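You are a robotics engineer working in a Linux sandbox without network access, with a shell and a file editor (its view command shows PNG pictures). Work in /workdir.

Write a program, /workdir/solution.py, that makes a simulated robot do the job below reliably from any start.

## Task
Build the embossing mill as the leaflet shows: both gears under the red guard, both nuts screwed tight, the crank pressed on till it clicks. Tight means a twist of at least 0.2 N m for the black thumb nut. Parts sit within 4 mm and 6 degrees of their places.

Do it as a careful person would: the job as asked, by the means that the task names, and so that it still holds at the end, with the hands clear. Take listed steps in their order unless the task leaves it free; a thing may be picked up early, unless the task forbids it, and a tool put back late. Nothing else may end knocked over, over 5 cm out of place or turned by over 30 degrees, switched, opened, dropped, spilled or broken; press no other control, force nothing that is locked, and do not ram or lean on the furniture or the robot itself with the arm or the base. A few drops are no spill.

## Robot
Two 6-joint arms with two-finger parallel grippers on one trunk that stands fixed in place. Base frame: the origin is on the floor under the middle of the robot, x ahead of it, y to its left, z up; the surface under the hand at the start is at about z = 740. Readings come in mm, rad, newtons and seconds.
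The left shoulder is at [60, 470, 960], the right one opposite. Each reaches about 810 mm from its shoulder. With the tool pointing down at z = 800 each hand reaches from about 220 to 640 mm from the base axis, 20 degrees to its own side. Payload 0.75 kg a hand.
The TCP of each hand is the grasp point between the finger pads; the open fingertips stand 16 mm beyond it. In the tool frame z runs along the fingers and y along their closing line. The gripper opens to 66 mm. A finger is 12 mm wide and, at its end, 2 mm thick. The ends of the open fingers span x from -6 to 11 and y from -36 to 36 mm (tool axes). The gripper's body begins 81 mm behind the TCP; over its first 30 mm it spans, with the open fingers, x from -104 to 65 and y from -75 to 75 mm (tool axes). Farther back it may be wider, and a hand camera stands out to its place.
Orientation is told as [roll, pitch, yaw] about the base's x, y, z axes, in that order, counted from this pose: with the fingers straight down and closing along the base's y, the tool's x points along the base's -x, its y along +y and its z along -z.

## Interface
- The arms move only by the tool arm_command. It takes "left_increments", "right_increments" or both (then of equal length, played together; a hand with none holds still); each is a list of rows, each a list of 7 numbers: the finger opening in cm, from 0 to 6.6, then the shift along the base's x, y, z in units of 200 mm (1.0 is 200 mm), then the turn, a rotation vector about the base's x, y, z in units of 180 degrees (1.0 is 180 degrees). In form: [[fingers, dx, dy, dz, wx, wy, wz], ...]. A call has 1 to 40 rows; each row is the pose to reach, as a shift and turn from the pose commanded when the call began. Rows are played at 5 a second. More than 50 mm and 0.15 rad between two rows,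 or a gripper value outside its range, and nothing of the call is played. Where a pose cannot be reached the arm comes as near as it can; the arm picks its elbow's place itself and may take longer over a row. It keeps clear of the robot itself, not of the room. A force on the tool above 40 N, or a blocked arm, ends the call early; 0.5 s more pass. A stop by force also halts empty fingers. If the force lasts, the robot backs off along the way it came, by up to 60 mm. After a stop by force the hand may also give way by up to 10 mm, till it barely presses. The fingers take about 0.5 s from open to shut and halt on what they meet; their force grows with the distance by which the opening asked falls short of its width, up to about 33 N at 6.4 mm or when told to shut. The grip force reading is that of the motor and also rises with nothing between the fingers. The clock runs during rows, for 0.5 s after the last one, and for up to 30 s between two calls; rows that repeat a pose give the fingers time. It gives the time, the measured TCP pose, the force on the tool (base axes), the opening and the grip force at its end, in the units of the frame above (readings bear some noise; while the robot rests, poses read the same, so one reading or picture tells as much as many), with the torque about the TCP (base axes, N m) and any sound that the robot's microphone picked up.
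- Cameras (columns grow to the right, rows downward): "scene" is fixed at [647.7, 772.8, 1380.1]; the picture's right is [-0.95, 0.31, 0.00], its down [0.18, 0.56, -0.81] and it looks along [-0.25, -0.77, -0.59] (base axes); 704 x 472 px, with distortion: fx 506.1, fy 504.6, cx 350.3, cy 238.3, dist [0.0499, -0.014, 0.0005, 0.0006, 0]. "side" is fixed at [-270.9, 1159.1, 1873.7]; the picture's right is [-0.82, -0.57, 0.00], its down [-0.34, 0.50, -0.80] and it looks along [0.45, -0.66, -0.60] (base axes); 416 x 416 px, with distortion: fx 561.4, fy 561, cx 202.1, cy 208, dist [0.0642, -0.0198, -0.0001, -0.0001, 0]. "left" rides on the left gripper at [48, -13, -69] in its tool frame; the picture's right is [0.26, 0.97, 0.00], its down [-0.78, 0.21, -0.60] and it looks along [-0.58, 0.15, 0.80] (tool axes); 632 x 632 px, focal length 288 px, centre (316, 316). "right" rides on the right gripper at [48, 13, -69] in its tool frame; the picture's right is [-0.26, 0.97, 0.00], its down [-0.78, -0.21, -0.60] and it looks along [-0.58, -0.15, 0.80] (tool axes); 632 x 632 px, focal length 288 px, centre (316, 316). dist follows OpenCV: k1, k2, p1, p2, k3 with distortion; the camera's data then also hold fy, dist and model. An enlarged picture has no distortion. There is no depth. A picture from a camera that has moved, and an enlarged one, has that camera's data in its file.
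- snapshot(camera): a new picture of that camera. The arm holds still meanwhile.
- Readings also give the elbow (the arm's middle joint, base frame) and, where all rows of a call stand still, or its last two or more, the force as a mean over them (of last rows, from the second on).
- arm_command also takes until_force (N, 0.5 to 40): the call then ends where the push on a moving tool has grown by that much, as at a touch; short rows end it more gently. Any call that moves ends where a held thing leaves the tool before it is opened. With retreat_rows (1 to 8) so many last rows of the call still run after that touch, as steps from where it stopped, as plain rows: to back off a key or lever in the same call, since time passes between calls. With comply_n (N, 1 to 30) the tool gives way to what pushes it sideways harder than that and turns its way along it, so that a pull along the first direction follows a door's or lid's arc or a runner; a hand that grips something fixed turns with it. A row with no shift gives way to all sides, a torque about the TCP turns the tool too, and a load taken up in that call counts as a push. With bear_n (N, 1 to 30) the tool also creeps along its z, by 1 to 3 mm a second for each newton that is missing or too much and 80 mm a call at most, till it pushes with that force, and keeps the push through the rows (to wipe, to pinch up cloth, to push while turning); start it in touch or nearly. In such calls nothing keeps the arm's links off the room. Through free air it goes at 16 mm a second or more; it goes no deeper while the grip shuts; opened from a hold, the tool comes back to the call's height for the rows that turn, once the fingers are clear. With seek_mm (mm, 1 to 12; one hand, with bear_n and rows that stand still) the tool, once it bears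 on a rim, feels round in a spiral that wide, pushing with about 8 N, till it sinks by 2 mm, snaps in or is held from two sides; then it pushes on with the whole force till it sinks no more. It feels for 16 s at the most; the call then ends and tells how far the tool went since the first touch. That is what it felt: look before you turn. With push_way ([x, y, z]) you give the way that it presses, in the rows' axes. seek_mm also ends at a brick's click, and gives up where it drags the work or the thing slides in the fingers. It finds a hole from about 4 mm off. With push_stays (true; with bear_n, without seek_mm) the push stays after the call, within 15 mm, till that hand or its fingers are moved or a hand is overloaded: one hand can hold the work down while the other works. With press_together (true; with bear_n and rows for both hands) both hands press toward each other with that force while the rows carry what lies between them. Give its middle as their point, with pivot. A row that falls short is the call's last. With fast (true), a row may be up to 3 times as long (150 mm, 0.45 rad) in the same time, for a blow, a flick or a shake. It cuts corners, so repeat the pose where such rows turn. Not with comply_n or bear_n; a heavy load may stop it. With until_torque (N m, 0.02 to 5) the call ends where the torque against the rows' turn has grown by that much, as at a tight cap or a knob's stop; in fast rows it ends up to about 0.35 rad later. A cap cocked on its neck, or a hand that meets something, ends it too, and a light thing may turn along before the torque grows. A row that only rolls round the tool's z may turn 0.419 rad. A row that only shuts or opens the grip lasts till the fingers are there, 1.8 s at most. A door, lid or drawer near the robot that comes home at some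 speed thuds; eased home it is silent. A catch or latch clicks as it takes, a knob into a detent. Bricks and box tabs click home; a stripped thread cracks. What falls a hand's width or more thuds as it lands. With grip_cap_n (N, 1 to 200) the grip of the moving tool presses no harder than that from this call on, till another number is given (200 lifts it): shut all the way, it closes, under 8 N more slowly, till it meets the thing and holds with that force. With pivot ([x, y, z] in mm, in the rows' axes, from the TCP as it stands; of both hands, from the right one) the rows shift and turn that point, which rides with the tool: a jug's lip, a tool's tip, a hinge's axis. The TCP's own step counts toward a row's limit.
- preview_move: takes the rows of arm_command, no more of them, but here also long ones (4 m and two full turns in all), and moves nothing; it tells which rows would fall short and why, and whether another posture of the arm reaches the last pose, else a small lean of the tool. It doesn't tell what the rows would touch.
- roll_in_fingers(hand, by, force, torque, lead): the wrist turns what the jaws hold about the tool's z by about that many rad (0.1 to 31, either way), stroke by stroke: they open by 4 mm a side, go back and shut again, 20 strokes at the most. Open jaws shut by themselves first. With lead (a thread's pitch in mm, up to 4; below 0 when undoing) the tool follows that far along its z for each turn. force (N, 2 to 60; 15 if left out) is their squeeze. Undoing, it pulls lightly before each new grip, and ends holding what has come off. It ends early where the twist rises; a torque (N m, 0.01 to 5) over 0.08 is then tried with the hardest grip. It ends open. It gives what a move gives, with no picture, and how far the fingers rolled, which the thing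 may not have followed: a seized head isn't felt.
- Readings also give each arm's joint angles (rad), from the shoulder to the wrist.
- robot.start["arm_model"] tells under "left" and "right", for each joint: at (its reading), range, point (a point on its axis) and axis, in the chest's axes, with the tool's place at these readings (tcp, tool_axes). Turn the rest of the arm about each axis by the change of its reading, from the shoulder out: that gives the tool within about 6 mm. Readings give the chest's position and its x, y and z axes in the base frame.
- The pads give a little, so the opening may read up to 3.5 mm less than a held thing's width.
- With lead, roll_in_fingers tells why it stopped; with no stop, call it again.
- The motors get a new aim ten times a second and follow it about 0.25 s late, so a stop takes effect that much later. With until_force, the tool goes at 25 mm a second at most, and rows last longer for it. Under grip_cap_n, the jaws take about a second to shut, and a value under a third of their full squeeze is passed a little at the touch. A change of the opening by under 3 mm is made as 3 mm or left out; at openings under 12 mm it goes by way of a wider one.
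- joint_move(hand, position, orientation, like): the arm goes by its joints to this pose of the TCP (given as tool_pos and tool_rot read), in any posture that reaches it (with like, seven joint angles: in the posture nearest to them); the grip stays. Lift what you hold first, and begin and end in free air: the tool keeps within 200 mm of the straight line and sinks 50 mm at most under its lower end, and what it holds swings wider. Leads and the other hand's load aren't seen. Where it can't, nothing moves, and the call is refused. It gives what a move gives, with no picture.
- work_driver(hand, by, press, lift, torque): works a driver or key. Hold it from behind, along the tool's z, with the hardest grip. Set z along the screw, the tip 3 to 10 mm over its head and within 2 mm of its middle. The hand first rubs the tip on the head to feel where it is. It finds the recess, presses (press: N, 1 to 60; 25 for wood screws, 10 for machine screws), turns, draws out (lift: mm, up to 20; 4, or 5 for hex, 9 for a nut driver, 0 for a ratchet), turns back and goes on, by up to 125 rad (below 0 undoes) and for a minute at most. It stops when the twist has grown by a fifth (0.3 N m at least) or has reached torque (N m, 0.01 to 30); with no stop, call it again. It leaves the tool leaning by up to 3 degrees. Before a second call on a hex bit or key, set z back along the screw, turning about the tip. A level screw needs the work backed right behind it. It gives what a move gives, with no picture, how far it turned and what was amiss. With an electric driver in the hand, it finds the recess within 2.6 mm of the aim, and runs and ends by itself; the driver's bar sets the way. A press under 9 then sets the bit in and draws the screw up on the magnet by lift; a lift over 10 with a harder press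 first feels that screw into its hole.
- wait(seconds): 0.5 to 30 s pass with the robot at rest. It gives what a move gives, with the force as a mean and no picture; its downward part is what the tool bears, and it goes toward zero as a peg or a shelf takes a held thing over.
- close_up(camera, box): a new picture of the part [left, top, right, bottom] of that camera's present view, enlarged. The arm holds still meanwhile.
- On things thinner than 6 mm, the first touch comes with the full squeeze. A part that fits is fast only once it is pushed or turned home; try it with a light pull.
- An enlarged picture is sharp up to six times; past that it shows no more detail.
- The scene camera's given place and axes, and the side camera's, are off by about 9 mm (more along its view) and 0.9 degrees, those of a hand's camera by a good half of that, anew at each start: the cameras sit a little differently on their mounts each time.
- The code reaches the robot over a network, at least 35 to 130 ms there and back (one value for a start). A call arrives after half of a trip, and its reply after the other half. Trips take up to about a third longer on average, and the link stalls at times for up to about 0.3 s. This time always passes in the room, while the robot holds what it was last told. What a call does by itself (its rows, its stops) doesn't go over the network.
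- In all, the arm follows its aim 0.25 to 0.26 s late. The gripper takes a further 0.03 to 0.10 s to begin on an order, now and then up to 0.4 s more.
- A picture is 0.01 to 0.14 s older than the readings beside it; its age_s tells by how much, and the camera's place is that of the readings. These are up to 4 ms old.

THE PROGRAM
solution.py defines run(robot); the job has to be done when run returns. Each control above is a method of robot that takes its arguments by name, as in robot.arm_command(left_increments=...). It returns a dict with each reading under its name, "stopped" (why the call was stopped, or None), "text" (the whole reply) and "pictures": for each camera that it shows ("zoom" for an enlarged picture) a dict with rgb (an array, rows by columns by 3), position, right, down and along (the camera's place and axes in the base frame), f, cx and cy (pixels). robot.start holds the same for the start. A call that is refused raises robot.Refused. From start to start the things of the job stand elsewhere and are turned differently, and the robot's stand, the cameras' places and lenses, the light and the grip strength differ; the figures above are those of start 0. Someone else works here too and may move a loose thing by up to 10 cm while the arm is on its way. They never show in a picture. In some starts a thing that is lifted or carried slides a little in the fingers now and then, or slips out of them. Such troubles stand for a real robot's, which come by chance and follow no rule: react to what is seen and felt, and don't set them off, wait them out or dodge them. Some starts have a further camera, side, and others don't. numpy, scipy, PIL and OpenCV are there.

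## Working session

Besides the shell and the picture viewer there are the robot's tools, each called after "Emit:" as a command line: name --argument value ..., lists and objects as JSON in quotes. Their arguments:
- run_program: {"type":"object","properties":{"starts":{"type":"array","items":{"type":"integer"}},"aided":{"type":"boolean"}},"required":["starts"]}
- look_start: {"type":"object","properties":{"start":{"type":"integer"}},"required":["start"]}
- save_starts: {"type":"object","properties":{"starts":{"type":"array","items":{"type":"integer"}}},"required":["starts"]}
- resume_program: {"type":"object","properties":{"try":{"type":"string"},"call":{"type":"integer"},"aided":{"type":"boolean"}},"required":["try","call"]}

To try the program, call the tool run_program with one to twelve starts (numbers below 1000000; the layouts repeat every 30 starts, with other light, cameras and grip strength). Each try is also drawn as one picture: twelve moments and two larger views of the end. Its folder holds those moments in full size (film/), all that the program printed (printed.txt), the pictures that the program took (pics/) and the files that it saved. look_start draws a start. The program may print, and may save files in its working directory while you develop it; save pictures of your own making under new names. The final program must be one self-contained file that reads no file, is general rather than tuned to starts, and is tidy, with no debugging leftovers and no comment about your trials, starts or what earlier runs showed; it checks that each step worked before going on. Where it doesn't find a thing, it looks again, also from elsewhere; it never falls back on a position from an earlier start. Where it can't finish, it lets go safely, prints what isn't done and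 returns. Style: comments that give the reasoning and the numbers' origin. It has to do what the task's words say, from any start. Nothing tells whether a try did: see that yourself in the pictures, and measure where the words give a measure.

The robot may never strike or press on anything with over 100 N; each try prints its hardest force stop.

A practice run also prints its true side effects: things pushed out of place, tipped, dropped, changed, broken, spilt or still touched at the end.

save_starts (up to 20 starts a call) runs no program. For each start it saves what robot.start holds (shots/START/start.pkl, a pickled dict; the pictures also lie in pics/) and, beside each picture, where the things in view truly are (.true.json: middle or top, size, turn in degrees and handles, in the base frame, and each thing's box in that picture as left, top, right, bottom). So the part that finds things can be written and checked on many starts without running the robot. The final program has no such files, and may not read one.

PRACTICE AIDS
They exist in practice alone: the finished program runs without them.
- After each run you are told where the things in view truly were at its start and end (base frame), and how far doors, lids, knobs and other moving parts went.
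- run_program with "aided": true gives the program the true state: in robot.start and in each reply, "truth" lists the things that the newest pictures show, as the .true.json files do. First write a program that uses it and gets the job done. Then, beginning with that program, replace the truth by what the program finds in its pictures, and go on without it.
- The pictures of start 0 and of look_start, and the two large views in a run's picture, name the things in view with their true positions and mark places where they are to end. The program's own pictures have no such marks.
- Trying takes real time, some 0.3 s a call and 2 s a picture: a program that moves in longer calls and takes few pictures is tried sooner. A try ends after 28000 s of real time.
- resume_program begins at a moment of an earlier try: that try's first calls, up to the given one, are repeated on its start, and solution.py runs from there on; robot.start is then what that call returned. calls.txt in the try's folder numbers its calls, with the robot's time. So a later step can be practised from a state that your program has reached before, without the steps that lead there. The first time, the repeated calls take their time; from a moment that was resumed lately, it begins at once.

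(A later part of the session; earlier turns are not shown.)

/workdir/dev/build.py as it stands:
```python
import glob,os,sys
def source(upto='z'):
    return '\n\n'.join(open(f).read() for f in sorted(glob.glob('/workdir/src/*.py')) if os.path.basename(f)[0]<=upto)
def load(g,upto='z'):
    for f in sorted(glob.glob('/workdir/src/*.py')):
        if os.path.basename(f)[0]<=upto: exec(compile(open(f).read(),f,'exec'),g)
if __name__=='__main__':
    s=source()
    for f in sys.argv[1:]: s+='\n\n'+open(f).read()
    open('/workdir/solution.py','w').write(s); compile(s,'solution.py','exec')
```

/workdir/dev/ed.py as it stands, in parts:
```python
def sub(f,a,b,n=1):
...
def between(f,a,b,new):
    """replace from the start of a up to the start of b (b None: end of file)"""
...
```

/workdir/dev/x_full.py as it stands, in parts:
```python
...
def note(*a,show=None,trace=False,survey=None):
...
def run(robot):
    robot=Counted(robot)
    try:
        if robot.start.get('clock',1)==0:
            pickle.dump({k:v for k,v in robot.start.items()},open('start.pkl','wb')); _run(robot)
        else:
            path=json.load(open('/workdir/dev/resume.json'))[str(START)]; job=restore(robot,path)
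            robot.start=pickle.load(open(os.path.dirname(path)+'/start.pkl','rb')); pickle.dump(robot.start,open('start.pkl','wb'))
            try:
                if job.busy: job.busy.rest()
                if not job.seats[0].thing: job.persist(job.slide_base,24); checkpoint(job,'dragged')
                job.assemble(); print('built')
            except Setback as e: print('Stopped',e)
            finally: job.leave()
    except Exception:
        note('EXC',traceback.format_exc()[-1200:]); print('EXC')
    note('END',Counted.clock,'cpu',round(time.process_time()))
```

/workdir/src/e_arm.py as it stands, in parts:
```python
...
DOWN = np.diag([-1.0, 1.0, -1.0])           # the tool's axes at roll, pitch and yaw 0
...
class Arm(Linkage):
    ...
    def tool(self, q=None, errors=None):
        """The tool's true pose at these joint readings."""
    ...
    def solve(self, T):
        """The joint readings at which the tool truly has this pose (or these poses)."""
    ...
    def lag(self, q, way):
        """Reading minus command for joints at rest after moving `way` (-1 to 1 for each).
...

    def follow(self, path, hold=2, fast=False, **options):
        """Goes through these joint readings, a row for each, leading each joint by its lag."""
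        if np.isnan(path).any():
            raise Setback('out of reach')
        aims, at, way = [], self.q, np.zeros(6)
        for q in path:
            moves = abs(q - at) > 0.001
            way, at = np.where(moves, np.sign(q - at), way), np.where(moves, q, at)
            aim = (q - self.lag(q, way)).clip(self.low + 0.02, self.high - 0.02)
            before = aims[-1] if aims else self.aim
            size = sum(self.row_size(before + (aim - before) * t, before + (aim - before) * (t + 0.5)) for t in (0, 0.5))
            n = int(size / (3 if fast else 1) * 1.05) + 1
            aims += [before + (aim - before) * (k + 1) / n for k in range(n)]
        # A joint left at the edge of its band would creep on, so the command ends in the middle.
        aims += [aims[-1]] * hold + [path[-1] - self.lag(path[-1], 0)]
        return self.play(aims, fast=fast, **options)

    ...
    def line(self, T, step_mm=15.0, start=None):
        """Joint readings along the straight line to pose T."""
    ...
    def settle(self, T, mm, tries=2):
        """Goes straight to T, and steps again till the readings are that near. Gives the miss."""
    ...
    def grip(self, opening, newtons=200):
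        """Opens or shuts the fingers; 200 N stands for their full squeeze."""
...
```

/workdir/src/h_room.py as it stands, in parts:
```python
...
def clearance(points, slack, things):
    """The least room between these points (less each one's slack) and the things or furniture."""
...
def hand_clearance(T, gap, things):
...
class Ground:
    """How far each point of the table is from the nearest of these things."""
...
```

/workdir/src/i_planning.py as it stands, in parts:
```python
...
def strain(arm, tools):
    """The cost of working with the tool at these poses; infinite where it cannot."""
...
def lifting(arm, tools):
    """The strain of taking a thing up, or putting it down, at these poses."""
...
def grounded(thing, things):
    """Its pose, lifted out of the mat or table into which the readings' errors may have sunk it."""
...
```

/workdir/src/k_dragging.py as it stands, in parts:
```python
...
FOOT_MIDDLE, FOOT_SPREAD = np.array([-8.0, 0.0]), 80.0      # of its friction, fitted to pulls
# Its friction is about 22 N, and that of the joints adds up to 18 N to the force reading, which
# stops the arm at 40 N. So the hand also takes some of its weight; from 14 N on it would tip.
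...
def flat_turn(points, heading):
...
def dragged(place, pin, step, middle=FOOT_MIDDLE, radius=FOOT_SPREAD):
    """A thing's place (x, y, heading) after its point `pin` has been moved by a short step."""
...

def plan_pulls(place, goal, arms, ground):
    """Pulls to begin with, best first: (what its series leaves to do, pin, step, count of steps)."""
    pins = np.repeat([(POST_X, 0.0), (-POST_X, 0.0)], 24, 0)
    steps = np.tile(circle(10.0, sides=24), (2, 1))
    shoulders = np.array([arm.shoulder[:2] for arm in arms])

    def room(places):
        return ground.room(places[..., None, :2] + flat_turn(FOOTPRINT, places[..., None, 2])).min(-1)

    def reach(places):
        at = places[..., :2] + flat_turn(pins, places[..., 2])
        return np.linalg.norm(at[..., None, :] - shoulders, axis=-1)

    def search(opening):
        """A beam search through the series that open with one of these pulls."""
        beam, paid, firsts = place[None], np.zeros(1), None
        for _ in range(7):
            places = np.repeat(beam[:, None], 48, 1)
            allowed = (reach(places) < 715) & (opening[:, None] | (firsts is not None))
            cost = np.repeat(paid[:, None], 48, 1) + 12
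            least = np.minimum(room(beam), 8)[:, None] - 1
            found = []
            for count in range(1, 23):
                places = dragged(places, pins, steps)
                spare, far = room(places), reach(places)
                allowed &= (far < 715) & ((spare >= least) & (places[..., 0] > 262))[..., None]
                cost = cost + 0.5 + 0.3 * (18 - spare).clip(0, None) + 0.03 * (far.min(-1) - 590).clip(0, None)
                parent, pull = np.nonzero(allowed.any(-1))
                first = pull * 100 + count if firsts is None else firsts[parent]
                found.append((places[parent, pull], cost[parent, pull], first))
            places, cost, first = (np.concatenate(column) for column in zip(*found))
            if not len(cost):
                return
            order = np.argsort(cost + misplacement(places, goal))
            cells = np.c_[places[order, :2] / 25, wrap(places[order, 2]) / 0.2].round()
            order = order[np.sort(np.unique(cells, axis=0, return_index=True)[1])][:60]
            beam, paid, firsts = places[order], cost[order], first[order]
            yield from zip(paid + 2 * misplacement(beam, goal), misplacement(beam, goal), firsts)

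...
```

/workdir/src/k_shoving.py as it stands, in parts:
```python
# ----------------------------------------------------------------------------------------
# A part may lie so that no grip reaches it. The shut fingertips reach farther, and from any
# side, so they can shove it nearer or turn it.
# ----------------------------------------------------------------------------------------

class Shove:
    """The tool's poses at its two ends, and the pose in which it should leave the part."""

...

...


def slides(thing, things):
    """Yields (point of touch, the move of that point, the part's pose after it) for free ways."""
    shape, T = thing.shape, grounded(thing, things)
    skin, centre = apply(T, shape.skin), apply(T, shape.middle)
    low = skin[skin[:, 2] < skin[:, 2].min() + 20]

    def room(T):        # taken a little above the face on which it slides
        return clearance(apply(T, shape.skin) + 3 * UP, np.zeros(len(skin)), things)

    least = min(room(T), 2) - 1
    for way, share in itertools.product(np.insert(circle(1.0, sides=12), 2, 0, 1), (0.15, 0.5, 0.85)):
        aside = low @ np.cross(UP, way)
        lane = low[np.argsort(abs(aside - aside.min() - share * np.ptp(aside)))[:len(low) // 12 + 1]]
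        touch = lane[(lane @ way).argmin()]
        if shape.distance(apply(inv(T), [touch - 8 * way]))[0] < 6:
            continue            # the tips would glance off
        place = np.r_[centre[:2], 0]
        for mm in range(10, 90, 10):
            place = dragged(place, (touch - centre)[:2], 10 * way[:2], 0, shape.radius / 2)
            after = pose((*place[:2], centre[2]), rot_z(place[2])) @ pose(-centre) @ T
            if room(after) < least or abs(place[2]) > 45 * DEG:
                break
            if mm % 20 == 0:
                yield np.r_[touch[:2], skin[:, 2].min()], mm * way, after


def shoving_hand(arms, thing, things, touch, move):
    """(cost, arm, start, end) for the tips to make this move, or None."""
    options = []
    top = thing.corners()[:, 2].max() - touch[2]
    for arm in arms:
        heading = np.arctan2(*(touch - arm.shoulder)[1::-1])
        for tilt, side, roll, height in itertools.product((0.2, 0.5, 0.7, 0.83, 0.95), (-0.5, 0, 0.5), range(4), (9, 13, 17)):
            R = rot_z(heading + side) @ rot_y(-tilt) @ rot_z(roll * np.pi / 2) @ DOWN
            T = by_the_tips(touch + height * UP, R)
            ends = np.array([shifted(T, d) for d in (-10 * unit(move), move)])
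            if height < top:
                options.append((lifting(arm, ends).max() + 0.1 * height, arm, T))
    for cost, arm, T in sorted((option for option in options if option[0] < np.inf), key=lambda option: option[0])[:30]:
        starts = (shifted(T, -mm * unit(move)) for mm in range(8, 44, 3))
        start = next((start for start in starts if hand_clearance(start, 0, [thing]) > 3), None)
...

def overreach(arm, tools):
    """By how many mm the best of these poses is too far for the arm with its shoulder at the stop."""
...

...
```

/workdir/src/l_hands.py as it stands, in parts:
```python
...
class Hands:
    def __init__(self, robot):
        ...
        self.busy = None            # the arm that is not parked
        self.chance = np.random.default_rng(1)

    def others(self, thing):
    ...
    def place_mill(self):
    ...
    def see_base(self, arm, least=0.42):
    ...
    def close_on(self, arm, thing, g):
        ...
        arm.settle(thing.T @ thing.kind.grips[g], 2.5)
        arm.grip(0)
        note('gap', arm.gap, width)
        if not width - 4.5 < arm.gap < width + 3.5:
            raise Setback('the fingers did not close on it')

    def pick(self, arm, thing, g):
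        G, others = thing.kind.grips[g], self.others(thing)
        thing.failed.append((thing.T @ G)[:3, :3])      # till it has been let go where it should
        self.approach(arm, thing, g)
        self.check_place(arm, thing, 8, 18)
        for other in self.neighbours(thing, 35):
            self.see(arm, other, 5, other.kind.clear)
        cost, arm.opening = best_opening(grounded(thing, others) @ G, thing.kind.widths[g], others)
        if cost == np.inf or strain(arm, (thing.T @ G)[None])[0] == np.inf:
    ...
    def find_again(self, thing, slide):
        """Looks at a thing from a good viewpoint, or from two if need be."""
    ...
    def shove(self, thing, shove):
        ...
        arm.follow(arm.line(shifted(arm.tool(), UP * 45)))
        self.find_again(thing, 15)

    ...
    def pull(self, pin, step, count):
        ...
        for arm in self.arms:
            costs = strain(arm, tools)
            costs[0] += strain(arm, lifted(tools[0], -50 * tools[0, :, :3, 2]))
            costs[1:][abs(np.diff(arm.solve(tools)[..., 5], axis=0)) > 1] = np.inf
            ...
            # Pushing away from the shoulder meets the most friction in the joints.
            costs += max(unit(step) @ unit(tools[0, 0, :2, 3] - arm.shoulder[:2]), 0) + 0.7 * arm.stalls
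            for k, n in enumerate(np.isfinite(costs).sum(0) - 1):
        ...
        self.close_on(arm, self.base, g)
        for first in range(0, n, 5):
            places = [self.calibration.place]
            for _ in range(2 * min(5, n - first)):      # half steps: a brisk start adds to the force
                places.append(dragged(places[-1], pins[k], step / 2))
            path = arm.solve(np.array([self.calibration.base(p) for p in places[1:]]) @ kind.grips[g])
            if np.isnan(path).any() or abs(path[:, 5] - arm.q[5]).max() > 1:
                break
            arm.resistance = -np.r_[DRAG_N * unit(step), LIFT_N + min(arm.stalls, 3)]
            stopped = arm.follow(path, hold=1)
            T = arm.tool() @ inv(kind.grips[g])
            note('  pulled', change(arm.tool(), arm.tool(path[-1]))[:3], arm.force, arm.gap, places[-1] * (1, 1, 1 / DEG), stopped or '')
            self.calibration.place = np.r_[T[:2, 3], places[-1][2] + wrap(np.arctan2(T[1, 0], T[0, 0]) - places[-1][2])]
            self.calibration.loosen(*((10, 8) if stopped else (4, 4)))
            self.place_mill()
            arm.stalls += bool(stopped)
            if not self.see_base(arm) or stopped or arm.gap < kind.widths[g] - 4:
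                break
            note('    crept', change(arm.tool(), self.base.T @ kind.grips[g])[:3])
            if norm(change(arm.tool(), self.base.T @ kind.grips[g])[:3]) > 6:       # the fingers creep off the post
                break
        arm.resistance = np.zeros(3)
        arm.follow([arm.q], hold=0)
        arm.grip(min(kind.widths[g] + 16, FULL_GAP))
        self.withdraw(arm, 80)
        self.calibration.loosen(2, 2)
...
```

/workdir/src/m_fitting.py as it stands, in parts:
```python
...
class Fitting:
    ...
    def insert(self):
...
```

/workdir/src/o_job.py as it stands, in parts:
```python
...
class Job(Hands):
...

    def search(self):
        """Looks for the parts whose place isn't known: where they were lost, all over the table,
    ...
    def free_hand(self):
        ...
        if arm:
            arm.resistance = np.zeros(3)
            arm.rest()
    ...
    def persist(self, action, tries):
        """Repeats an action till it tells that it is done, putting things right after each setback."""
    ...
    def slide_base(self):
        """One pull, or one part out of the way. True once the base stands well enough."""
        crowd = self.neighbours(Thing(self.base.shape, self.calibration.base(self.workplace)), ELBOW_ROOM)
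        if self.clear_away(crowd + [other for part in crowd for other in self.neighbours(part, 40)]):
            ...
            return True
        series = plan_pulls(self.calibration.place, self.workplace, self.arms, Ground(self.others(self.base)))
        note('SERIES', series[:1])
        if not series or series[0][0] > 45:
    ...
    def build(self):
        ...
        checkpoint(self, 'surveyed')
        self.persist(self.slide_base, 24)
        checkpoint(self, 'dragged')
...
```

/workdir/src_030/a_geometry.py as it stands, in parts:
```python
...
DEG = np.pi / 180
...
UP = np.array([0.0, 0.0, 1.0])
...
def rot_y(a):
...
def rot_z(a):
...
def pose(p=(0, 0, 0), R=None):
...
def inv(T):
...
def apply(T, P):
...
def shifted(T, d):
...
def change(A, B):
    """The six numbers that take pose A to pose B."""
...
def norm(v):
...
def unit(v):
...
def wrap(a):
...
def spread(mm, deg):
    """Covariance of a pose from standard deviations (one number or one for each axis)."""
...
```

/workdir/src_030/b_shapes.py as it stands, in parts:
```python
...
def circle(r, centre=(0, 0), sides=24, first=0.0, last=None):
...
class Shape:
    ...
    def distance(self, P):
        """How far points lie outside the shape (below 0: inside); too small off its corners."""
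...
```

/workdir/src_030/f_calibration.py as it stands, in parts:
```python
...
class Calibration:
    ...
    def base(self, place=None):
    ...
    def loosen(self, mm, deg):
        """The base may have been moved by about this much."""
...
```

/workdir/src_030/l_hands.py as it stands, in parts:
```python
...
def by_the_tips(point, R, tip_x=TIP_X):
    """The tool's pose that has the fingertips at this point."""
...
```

```bash
cd /workdir; cat > /tmp/e.py <<'E'
import sys; sys.path.insert(0,'/workdir/dev')
from ed import *
between('src/k_dragging.py',"# Its friction is about 22 N","ELBOW_ROOM","""# Its friction is about 19 N, of which the wrist's lead makes up for 11. The joints' friction adds
# up to 18 N to the force reading, which stops the arm at 40 N: so pulls are slow.
DRAG_N, DRAG_ROW_MM = 11.0, 2.0
""")
sub('src/k_dragging.py','''def plan_pulls(place, goal, arms, ground):
    """Pulls to begin with, best first: (what its series leaves to do, pin, step, count of steps)."""''','''def plan_pulls(place, goal, arms, ground, stalled):
    """Pulls to begin with, best first: (what its series leaves to do, pin, step, count of steps).
    The first pull is to differ from the `stalled` steps."""''')
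between('src/k_dragging.py',"    def reach(places):","    def search(","""    def reach(places):
        return (places[..., :2] + flat_turn(pins, places[..., 2]))[..., None, :] - shoulders

""")
between('src/k_dragging.py',"            allowed = (reach(places) < 715)","                parent, pull = ","""            allowed = (np.linalg.norm(reach(places), axis=-1) < 715) & (opening[:, None] | (firsts is not None))
            cost = np.repeat(paid[:, None], 48, 1) + 12
            cost += sum(25 * np.exp(steps @ step / 8 - 12.5) for step in stalled if firsts is None)
            least = np.minimum(room(beam), 8)[:, None] - 1
            found = []
            for count in range(1, 23):
                places = dragged(places, pins, steps)
                spare, ways = room(places), reach(places)
                far, radial = np.linalg.norm(ways, axis=-1), abs((unit(ways) * unit(steps)[:, None]).sum(-1))
                allowed &= (far < 715) & ((spare >= least) & (places[..., 0] > 262))[..., None]
                # A stretched arm shows the most friction when it moves along its own length.
                cost = cost + 0.5 + 0.3 * (18 - spare).clip(0, None) + ((0.02 + 0.04 * radial) * (far - 590).clip(0, None)).min(-1)
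""")
sub('src/o_job.py',"Ground(self.others(self.base)))\n        note('SERIES'","Ground(self.others(self.base)), self.stalled)\n        note('SERIES'")
sub('src/o_job.py',"self.persist(self.slide_base, 24)","self.persist(self.slide_base, 40)")
sub('src/l_hands.py',"        self.chance = ","        self.stalled = []           # steps in which pulls of the base were stopped of late\n        self.chance = ")
sub('src/l_hands.py',"""            costs = strain(arm, tools)
            costs[0] +=""","""            costs = strain(arm, tools) + 2 * (1.3 - np.nan_to_num(arm.solve(tools)[..., 2])).clip(0, None)
            costs[0] +=""")
sub('src/l_hands.py',"+ 0.7 * arm.stalls","+ 0.4 * arm.stalls")
between('src/l_hands.py',"        for first in range(0, n, 5):","        arm.resistance = np.zeros(3)","""        for first in range(0, n, 5):
            places = [self.calibration.place] * 2
            for _ in range(int(min(5, n - first) * norm(step) / DRAG_ROW_MM)):
                places.append(dragged(places[-1], pins[k], unit(step) * DRAG_ROW_MM))
            path = arm.solve(np.array([self.calibration.base(p) for p in places[2:]]) @ kind.grips[g])
            if np.isnan(path).any() or abs(path[:, 5] - arm.q[5]).max() > 1:
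                break
            # On the way out the shoulder's friction reads as an upward force, which lifting cancels.
            lift = 5 + 4 * unit(step) @ unit(arm.tool()[:2, 3] - arm.shoulder[:2])
            arm.resistance = -np.r_[DRAG_N * unit(step), lift]
            stopped = arm.follow(path, hold=1, ease=4)
            T = arm.tool() @ inv(kind.grips[g])
            note('  pulled', change(arm.tool(), arm.tool(path[-1]))[:3], arm.force, arm.gap, places[-1] * (1, 1, 1 / DEG), stopped or '')
            self.calibration.place = np.r_[T[:2, 3], places[-1][2] + wrap(np.arctan2(T[1, 0], T[0, 0]) - places[-1][2])]
            self.calibration.loosen(*((10, 8) if stopped else (4, 4)))
            self.place_mill()
            arm.stalls += bool(stopped)
            self.stalled = self.stalled + [step] if stopped else self.stalled[1:]
            if not self.see_base(arm) or stopped or arm.gap < kind.widths[g] - 4:
                break
            note('    crept', change(arm.tool(), self.base.T @ kind.grips[g])[:3])
            if norm(change(arm.tool(), self.base.T @ kind.grips[g])[:3]) > 6:       # the fingers creep off the post
                break
""")
sub('src/l_hands.py',"places = [self.calibration.place] * 2\n","places = [self.calibration.place]\n")
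sub('src/l_hands.py',"for p in places[2:]]","for p in places[1:]]")
sub('src/e_arm.py','''    def follow(self, path, hold=2, fast=False, **options):
        """Goes through these joint readings, a row for each, leading each joint by its lag."""''','''    def follow(self, path, hold=2, fast=False, ease=1, **options):
        """Goes through these joint readings, a row for each (`ease` rows for the first), leading
        each joint by its lag."""''')
sub('src/e_arm.py',"            n = int(size / (3 if fast else 1) * 1.05) + 1\n","            n = int(size / (3 if fast else 1) * 1.05) + (1 if aims else ease)\n")
E
python3 /tmp/e.py; grep -h "crept" runs/032_start1*/log.txt | cut -d' ' -f2- | awk '{$1="";print}' | tr -d '[]' | awk '{print int(sqrt($1*$1+$2*$2+$3*$3))}' | sort -n | uniq -c | tr '\n' ';'; grep -B6 -A3 "stopped on its way" runs/032_start132/log.txt | cut -c1-200 | head -24; python3 dev/mont.py 4 400 runs/032_start124/fit/0{38,40,41,43,44,45,47,48}.jpg
```

```text
      6 0;     18 1;     14 2;     11 3;     11 4;      4 5;      2 6;      1 8;      1 9;      1 10;      2 11;156 base 0.78 569 #24
160 base 0.76 829 #25
160 PLACE [ 622.6 -108.9   -1.4] 651.98 
160 SERIES [(np.float64(5.711755014751281), array([-44.0,   0.0]), array([-8.7,  5.0]), np.int64(22))] 
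160 pull right [-44.0   0.0] [-8.7  5.0] 22 22 47.8 22.5 
161 travel [ -7.1  -1.3 -16.7] [  -6.3   39.8 -137.4   20.0  125.7  -31.3]  
161 SETBACK the arm was stopped on its way  @slide_base><genexpr>>pull>travel
163 PLACE [ 622.6 -108.9   -1.4] 651.98 
163 SERIES [(np.float64(5.711755014751281), array([-44.0,   0.0]), array([-8.7,  5.0]), np.int64(22))] 
163 pull right [-44.0   0.0] [-8.7  5.0] 22 22 47.8 22.5 
```

View /tmp/a.png

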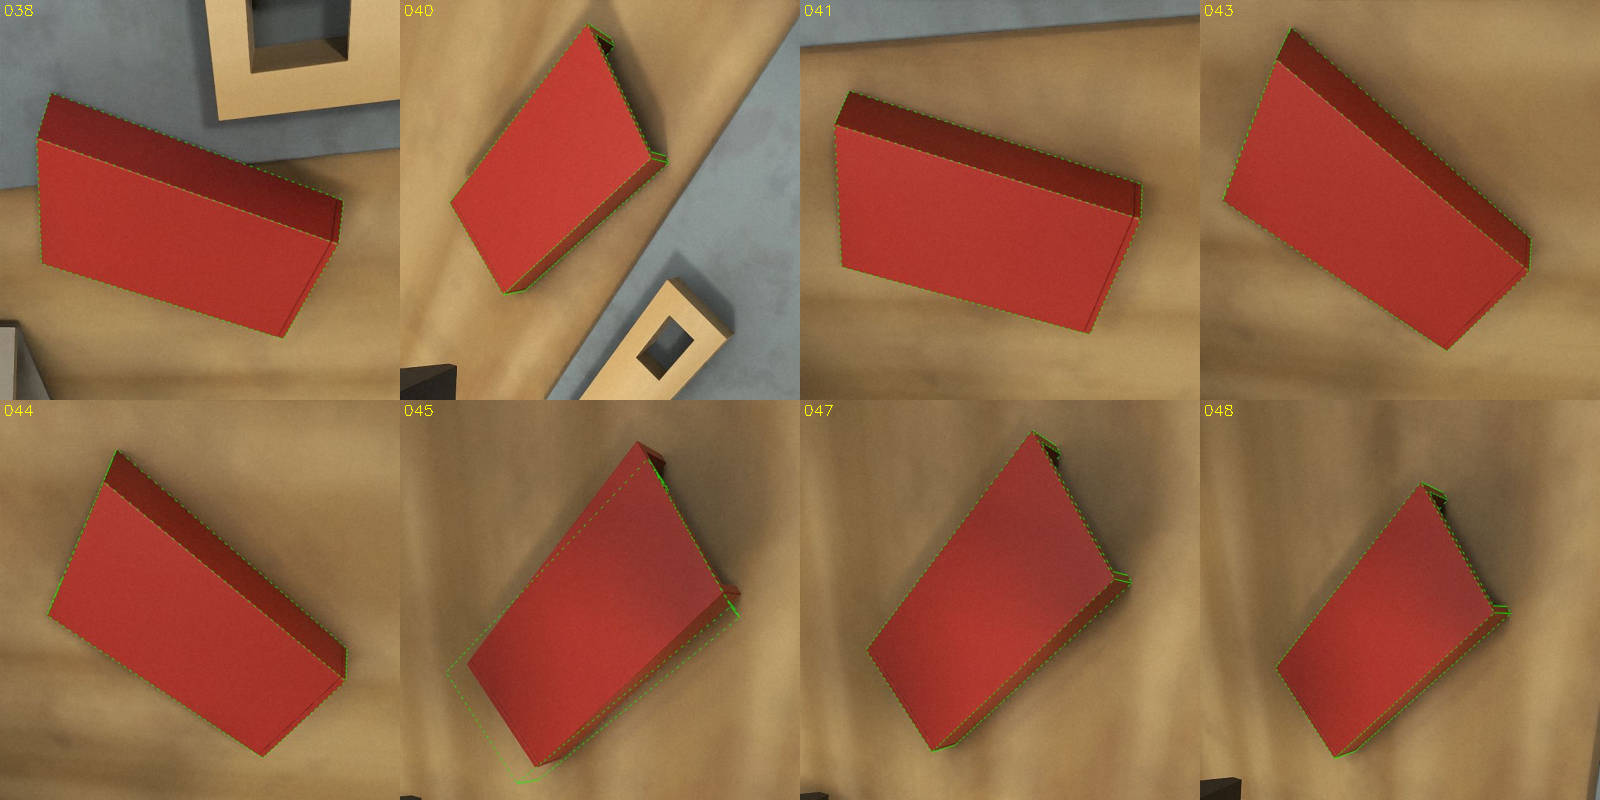

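```bash
cd /workdir; cp src/k_shoving.py dev/k_shoving_push.txt; cat > /tmp/e.py <<'E'
import sys; sys.path.insert(0,'/workdir/dev')
from ed import *
between('src/k_shoving.py',"# A part may lie so","# ----------------------------------------------------------------------------------------\n\nclass","""# A part may lie so that no grip reaches it. The shut fingertips can still bear on its top, from
# any side, and shove it nearer or round: they grip better than the table does.
""")
sub('src/k_shoving.py',"class Shove:","SHOVE_N = 8.0\n\n\nclass Shove:")
between('src/k_shoving.py',"def slides(","def overreach(",'''def slides(thing, things):
    """Yields (point on its top, a move of that point, the part's pose after it) for free ways."""
    def room(T):        # taken a little above the face on which it slides
        return clearance(apply(T, shape.skin) + 3 * UP, np.zeros(len(shape.skin)), things)

    def off_it(points):
        return shape.distance(apply(inv(thing.T), points))

    shape, T = thing.shape, grounded(thing, things)
    tops, centre = apply(thing.T, shape.skin), apply(T, shape.middle)
    tops = tops[off_it(tops + 8 * UP) > 7]
    for step in np.insert(circle(min(shape.radius / 5, 9), sides=8), 2, 0, 1):      # well within a face
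        tops = tops[off_it(tops + step) < 2]
    ways, least = np.insert(circle(1.0, sides=12), 2, 0, 1), min(room(T), 2) - 1
    for k, way in itertools.product(set((tops @ ways[::2].T).argmax(0)) if len(tops) else (), ways):
        place = np.r_[centre[:2], 0]
        for mm in range(10, 110, 10):
            place = dragged(place, (tops[k] - centre)[:2], 10 * way[:2], 0, shape.radius / 2)
            after = pose((*place[:2], centre[2]), rot_z(place[2])) @ pose(-centre) @ T
            if room(after) < least:
                break
            if mm % 20 == 0:
                yield tops[k], mm * way, after


def shoving_hand(arms, thing, things, touch, move):
    """(cost, arm, start, end) for the tips to make this move, or None."""
    options = []
    for arm in arms:
        heading = np.arctan2(*(touch - arm.shoulder)[1::-1])
        for tilt, side, roll in itertools.product((0.2, 0.5, 0.7, 0.83, 0.95), (-0.4, 0, 0.4), range(4)):
            R = rot_z(heading + side) @ rot_y(-tilt) @ rot_z(roll * np.pi / 2) @ DOWN
            T = by_the_tips(touch + (5 * abs(R[2, 0]) + abs(R[2, 1])) * UP, R)      # on their lower corner
            options.append((lifting(arm, np.array([T, shifted(T, move)])).max(), arm, T, shifted(T, move)))
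    for cost, arm, start, end in sorted(options, key=lambda option: option[0])[:20]:
        way = [shifted(start, UP * 45), start, shifted(start, move / 2), end]
        if (cost < np.inf and hand_clearance(shifted(start, UP * 4), 0, [thing]) > 2
                and all(hand_clearance(T, 0, things) > 2 for T in way)):
            return cost, arm, start, end
    return None


''')
between('src/l_hands.py',"        arm.grip(0)\n        arm.settle(shifted(shove.start","        self.find_again(thing, 15)","""        arm.grip(0)
        start, end = shifted(shove.start, off), shifted(shove.end, off)
        arm.settle(shifted(start, UP * 6), 3)
        arm.resistance = UP * SHOVE_N
        arm.follow(arm.line(start, 3.0))
        note('pressed', change(start, arm.tool())[:3], arm.force)
        arm.resistance = SHOVE_N * (UP - 0.6 * unit(change(start, end)[:3]))
        arm.follow(arm.line(end, 4.0, start))
        arm.resistance = np.zeros(3)
        note('shoved', change(end, arm.tool())[:3], arm.force, change(start, end)[:3], 'hoped', apply(shove.goal, thing.shape.middle), change(thing.T, shove.goal)[5] / DEG)
        thing.T, thing.cov = shifted(shove.goal, off), spread((5, 5, 2), (3, 3, 10))
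        arm.follow(arm.line(shifted(arm.tool(), UP * 45)))
""")
E
python3 /tmp/e.py; python3 dev/sh1.py | cut -c1-140; cat > dev/x_fetch2.py <<'E'
Job.slide_base=lambda self: True
_plan=plan
def plan(arms,thing,seat,base,things,keep_free=()): return _plan(arms,thing,None,base,things,keep_free)
E
python3 dev/build.py dev/x_full.py dev/x_fetch.py dev/x_fetch2.py; python3 dev/lint.py
```

```text
t93 Shove guard 2.3 left part [668.  81. 746.] -> [605.  77. 750.] 70 2.4 s
      tips [647. 121. 759.] [560.  71. 759.] [ 6. -3. -8.] [-7.  4. -6.]
t93 Step guard 8.2 left part [605.  77. 746.] -> [310. 230. 749.] 82 1.0 s
      tips [609.  76. 746.] [ 5. -1. -8.] [ 8. -2.  6.] 50.0 [  68.  109.   88.  -35.   70. -245.]
t93 Step guard 4.2 left part [310. 230. 749.] -> [310. 230. 790.] 0 1.0 s
      tips [324. 264. 749.] [-3. -7. -7.] [-3. -7.  7.] 50.0 [ 17.  60. 213. 107.  99.  51.]
t93 Step guard 0.6 left part [310. 230. 790.] -> [-66.   0.  54.] -68 0.7 s
      tips [309. 229. 825.] [  1.   2. -10.] [-4. -9. -2.] 50.0 [ 84.  28. 199. -17. 101. 216.]
t94 Step table 2.1 left part [575. 240. 775.] -> [290. 240. 770.] -53 10.9 s
      tips [576. 240. 797.] [  2.   0. -10.] [-10.  -1.  -2.] 58.0 [ 46.  81. 114. -11. 102.  66.]
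t94 Step table 4.9 left part [724. 291. 756.] -> [290. 390. 760.] 146 6.0 s
      tips [731. 293. 756.] [ 6.  1. -8.] [7. 1. 6.] 13.5 [  37.  115.   80.  -57.   66. -220.]
t94 Shove guard 15.6 left part [684. 221. 752.] -> [716. 231. 754.] 66 2.8 s
      tips [652. 190. 765.] [732. 190. 765.] [ 8. -0. -6.] [ -0. -10.  -0.]
t94 Step guard 8.4 left part [716. 231. 752.] -> [520.  30. 790.] -119 0.7 s
      tips [691. 258. 752.] [ 3. -5. -8.] [ 6. -6.  5.] 50.0 [ 17. 119.  69.  63.  95. 225.]
t94 Step guard 1.4 left part [520.  30. 790.] -> [-66.   0.  54.] 23 0.6 s
      tips [519.  30. 825.] [ 4. -1. -9.] [-9.  4. -4.] 50.0 [ 80.  92.  87. -14.  99.  48.]
101 Step table 2.5 left part [604. 244. 776.] -> [330. 450. 770.] -107 13.7 s
      tips [604. 242. 798.] [ 1. -4. -9.] [ 3. -9.  4.] 58.0 [ 29.  84. 114.  35.  96. 196.]
101 Shove guard 12.6 left part [706. 232. 749.] -> [731. 289. 754.] -68 4.4 s
      tips [686. 192. 759.] [686. 292. 759.] [ 6. -0. -8.] [ 0. 10.  0.]
101 Step guard 12.9 left part [731. 289. 749.] -> [300. 240. 749.] 48 3.1 s
      tips [715. 283. 744.] [ 5.  2. -8.] [-8. -3. -6.] 50.0 [ 41. 119.  69. -55.  84. 100.]
101 Step guard 4.7 left part [300. 240. 749.] -> [300. 240. 790.] 52 0.9 s
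      tips [314. 274. 745.] [-2. -5. -8.] [ 3.  8. -6.] 50.0 [  30.   47.  226.   92.   70. -250.]
101 Step guard 0.3 left part [300. 240. 790.] -> [-66.   0.  54.] 45 0.5 s
      tips [299. 241. 825.] [  1.  -1. -10.] [-7.  7. -2.] 50.0 [ 79.   9. 230.  -5.  54.   1.]
no grip reaches the part
undefined set()
unknown attrs set()
unused {'SURVEYS'} {'persistent_load', 'persistent_id'}
```

```bash
cd /workdir; awk '$1>=334 && $1<=346 || $1>=346 && $1<=358' runs/032_start126/log.txt | grep -v "travel\|^[0-9]* base" | cut -c1-170; echo; awk '$1>=172 && $1<=181' runs/032_start124/log.txt | grep -v "travel\|^[0-9]* base" | cut -c1-170
```

```text
334 PLACE [286.9  10.7 256.6] 67.11 
334 CHECKPOINT dragged 500.6 cpu 139 MB 227 
334 CHECKPOINT fguard 500.6 cpu 139 MB 227 
334 PLAN table 8.16 left False [715.4 275.4 757.2] [290.0 338.5 751.1] 
338 see table 0.62 259 [-1.5  0.4  0.6] [0.7 0.5 0.1] [688.4 263.1 748.3] #72
340 see table 0.68 151 [ 1.4 -0.4  2.7] [-0.5  0.1 -1.9] [689.8 262.6 751.0] #73
341 settle [ 4.2 -1.3 11.0] [-0.1 -1.4 -0.1] [-1.4 13.0  4.8  0.1  5.9  3.2]  
342 settle [ 2.6 -0.8  7.1] [ 0.0 -0.8  0.1] [-1.4  8.0  4.8  4.1  1.9 -3.8]  
343 gap 0.0 7.2 
343 SETBACK the fingers did not close on it  @one>bring>pick>close_on
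346 PLAN table 8.78 left False [715.8 274.5 760.3] [340.0 161.5 751.1] 
348 see table 0.6 263 [ 1.0 -4.5  1.6] [-0.8 -1.3 -9.6] [690.8 258.2 752.6] #74
350 see table 0.55 240 [ 1.1 -0.0  0.7] [-0.5 -0.1 -0.6] [692.0 258.1 753.3] #75
351 settle [ 0.2  1.5 -7.1] [0.2 0.4 0.0] [  1.6 -18.2  15.7   5.0  -4.2  -2.8]  
352 settle [-0.7  1.8 -6.0] [ 0.5  0.5 -0.2] [  1.6 -15.2  15.7  10.0 -11.2  -3.8]  
353 gap 0.0 7.2 
353 SETBACK the fingers did not close on it  @one>bring>pick>close_on
356 PLAN table 11.07 left False [719.4 265.4 763.0] [290.0 338.5 751.1] 
358 see table 0.67 221 [ 8.1 -9.9 -2.8] [ 1.4  0.8 -0.8] [700.0 248.2 750.5] #76
358 SETBACK there is no room for the fingers  @one>bring>pick

172 see table 0.66 171 [-0.7  1.9 -2.0] [0.4 0.4 0.2] [289.7 202.7 738.1] #28
172 PLAN table 4.58 left False [723.5 290.9 757.3] [316.3 339.1 751.1] 
174 see table 0.54 233 [-2.3  3.5 -0.1] [0.5 0.1 0.5] [693.2 289.0 747.8] #29
175 see guard 0.86 99 [-2.2 -0.1  0.5] [ 0.1  0.0 -0.1] [660.9 178.6 752.8] #30
177 see table 0.63 211 [-1.4 -0.3  2.2] [ 0.5 -0.3  0.3] [691.8 288.7 750.0] #31
178 settle [0.9 0.6 1.7] [ 0.0 -0.0  0.1] [ 1.2  0.5  4.9 -3.2 -4.1  4.3]  
179 gap 13.3 13.5 
180     SAID arm_command stopped in row 5 (left hand): the held thing left the tool; the commanded pose is now the measured one 
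180 SETBACK it slipped out of the fingers  @one>bring>pick>see_held
```

```bash
cd /workdir && ls && wc -l src/*.py && ls runs | tail -20 && df -h . | tail -1
```

```text
dev
pics
runs
shots
solution.py
src
src_029
src_030
start0
   109 src/a_geometry.py
   156 src/b_shapes.py
   102 src/c_models.py
   168 src/d_vision.py
   228 src/e_arm.py
   131 src/f_calibration.py
   186 src/g_kinds.py
   121 src/h_room.py
   186 src/i_planning.py
   104 src/j_seeing.py
    84 src/j_topview.py
    94 src/k_dragging.py
    88 src/k_shoving.py
   157 src/k_survey.py
   344 src/l_hands.py
   159 src/m_fitting.py
   133 src/n_fastening.py
   366 src/o_job.py
  2916 total
030_start117
030_start92
030_start93
030_start94
030_start96
030_start98
031_start102
032_start123
032_start124
032_start125
032_start126
032_start130
032_start131
032_start132
032_start140
032_start143
033_start126
033_start130
033_start131
033_start132
/dev/vda        252G  5.0G   77G   7% /
```

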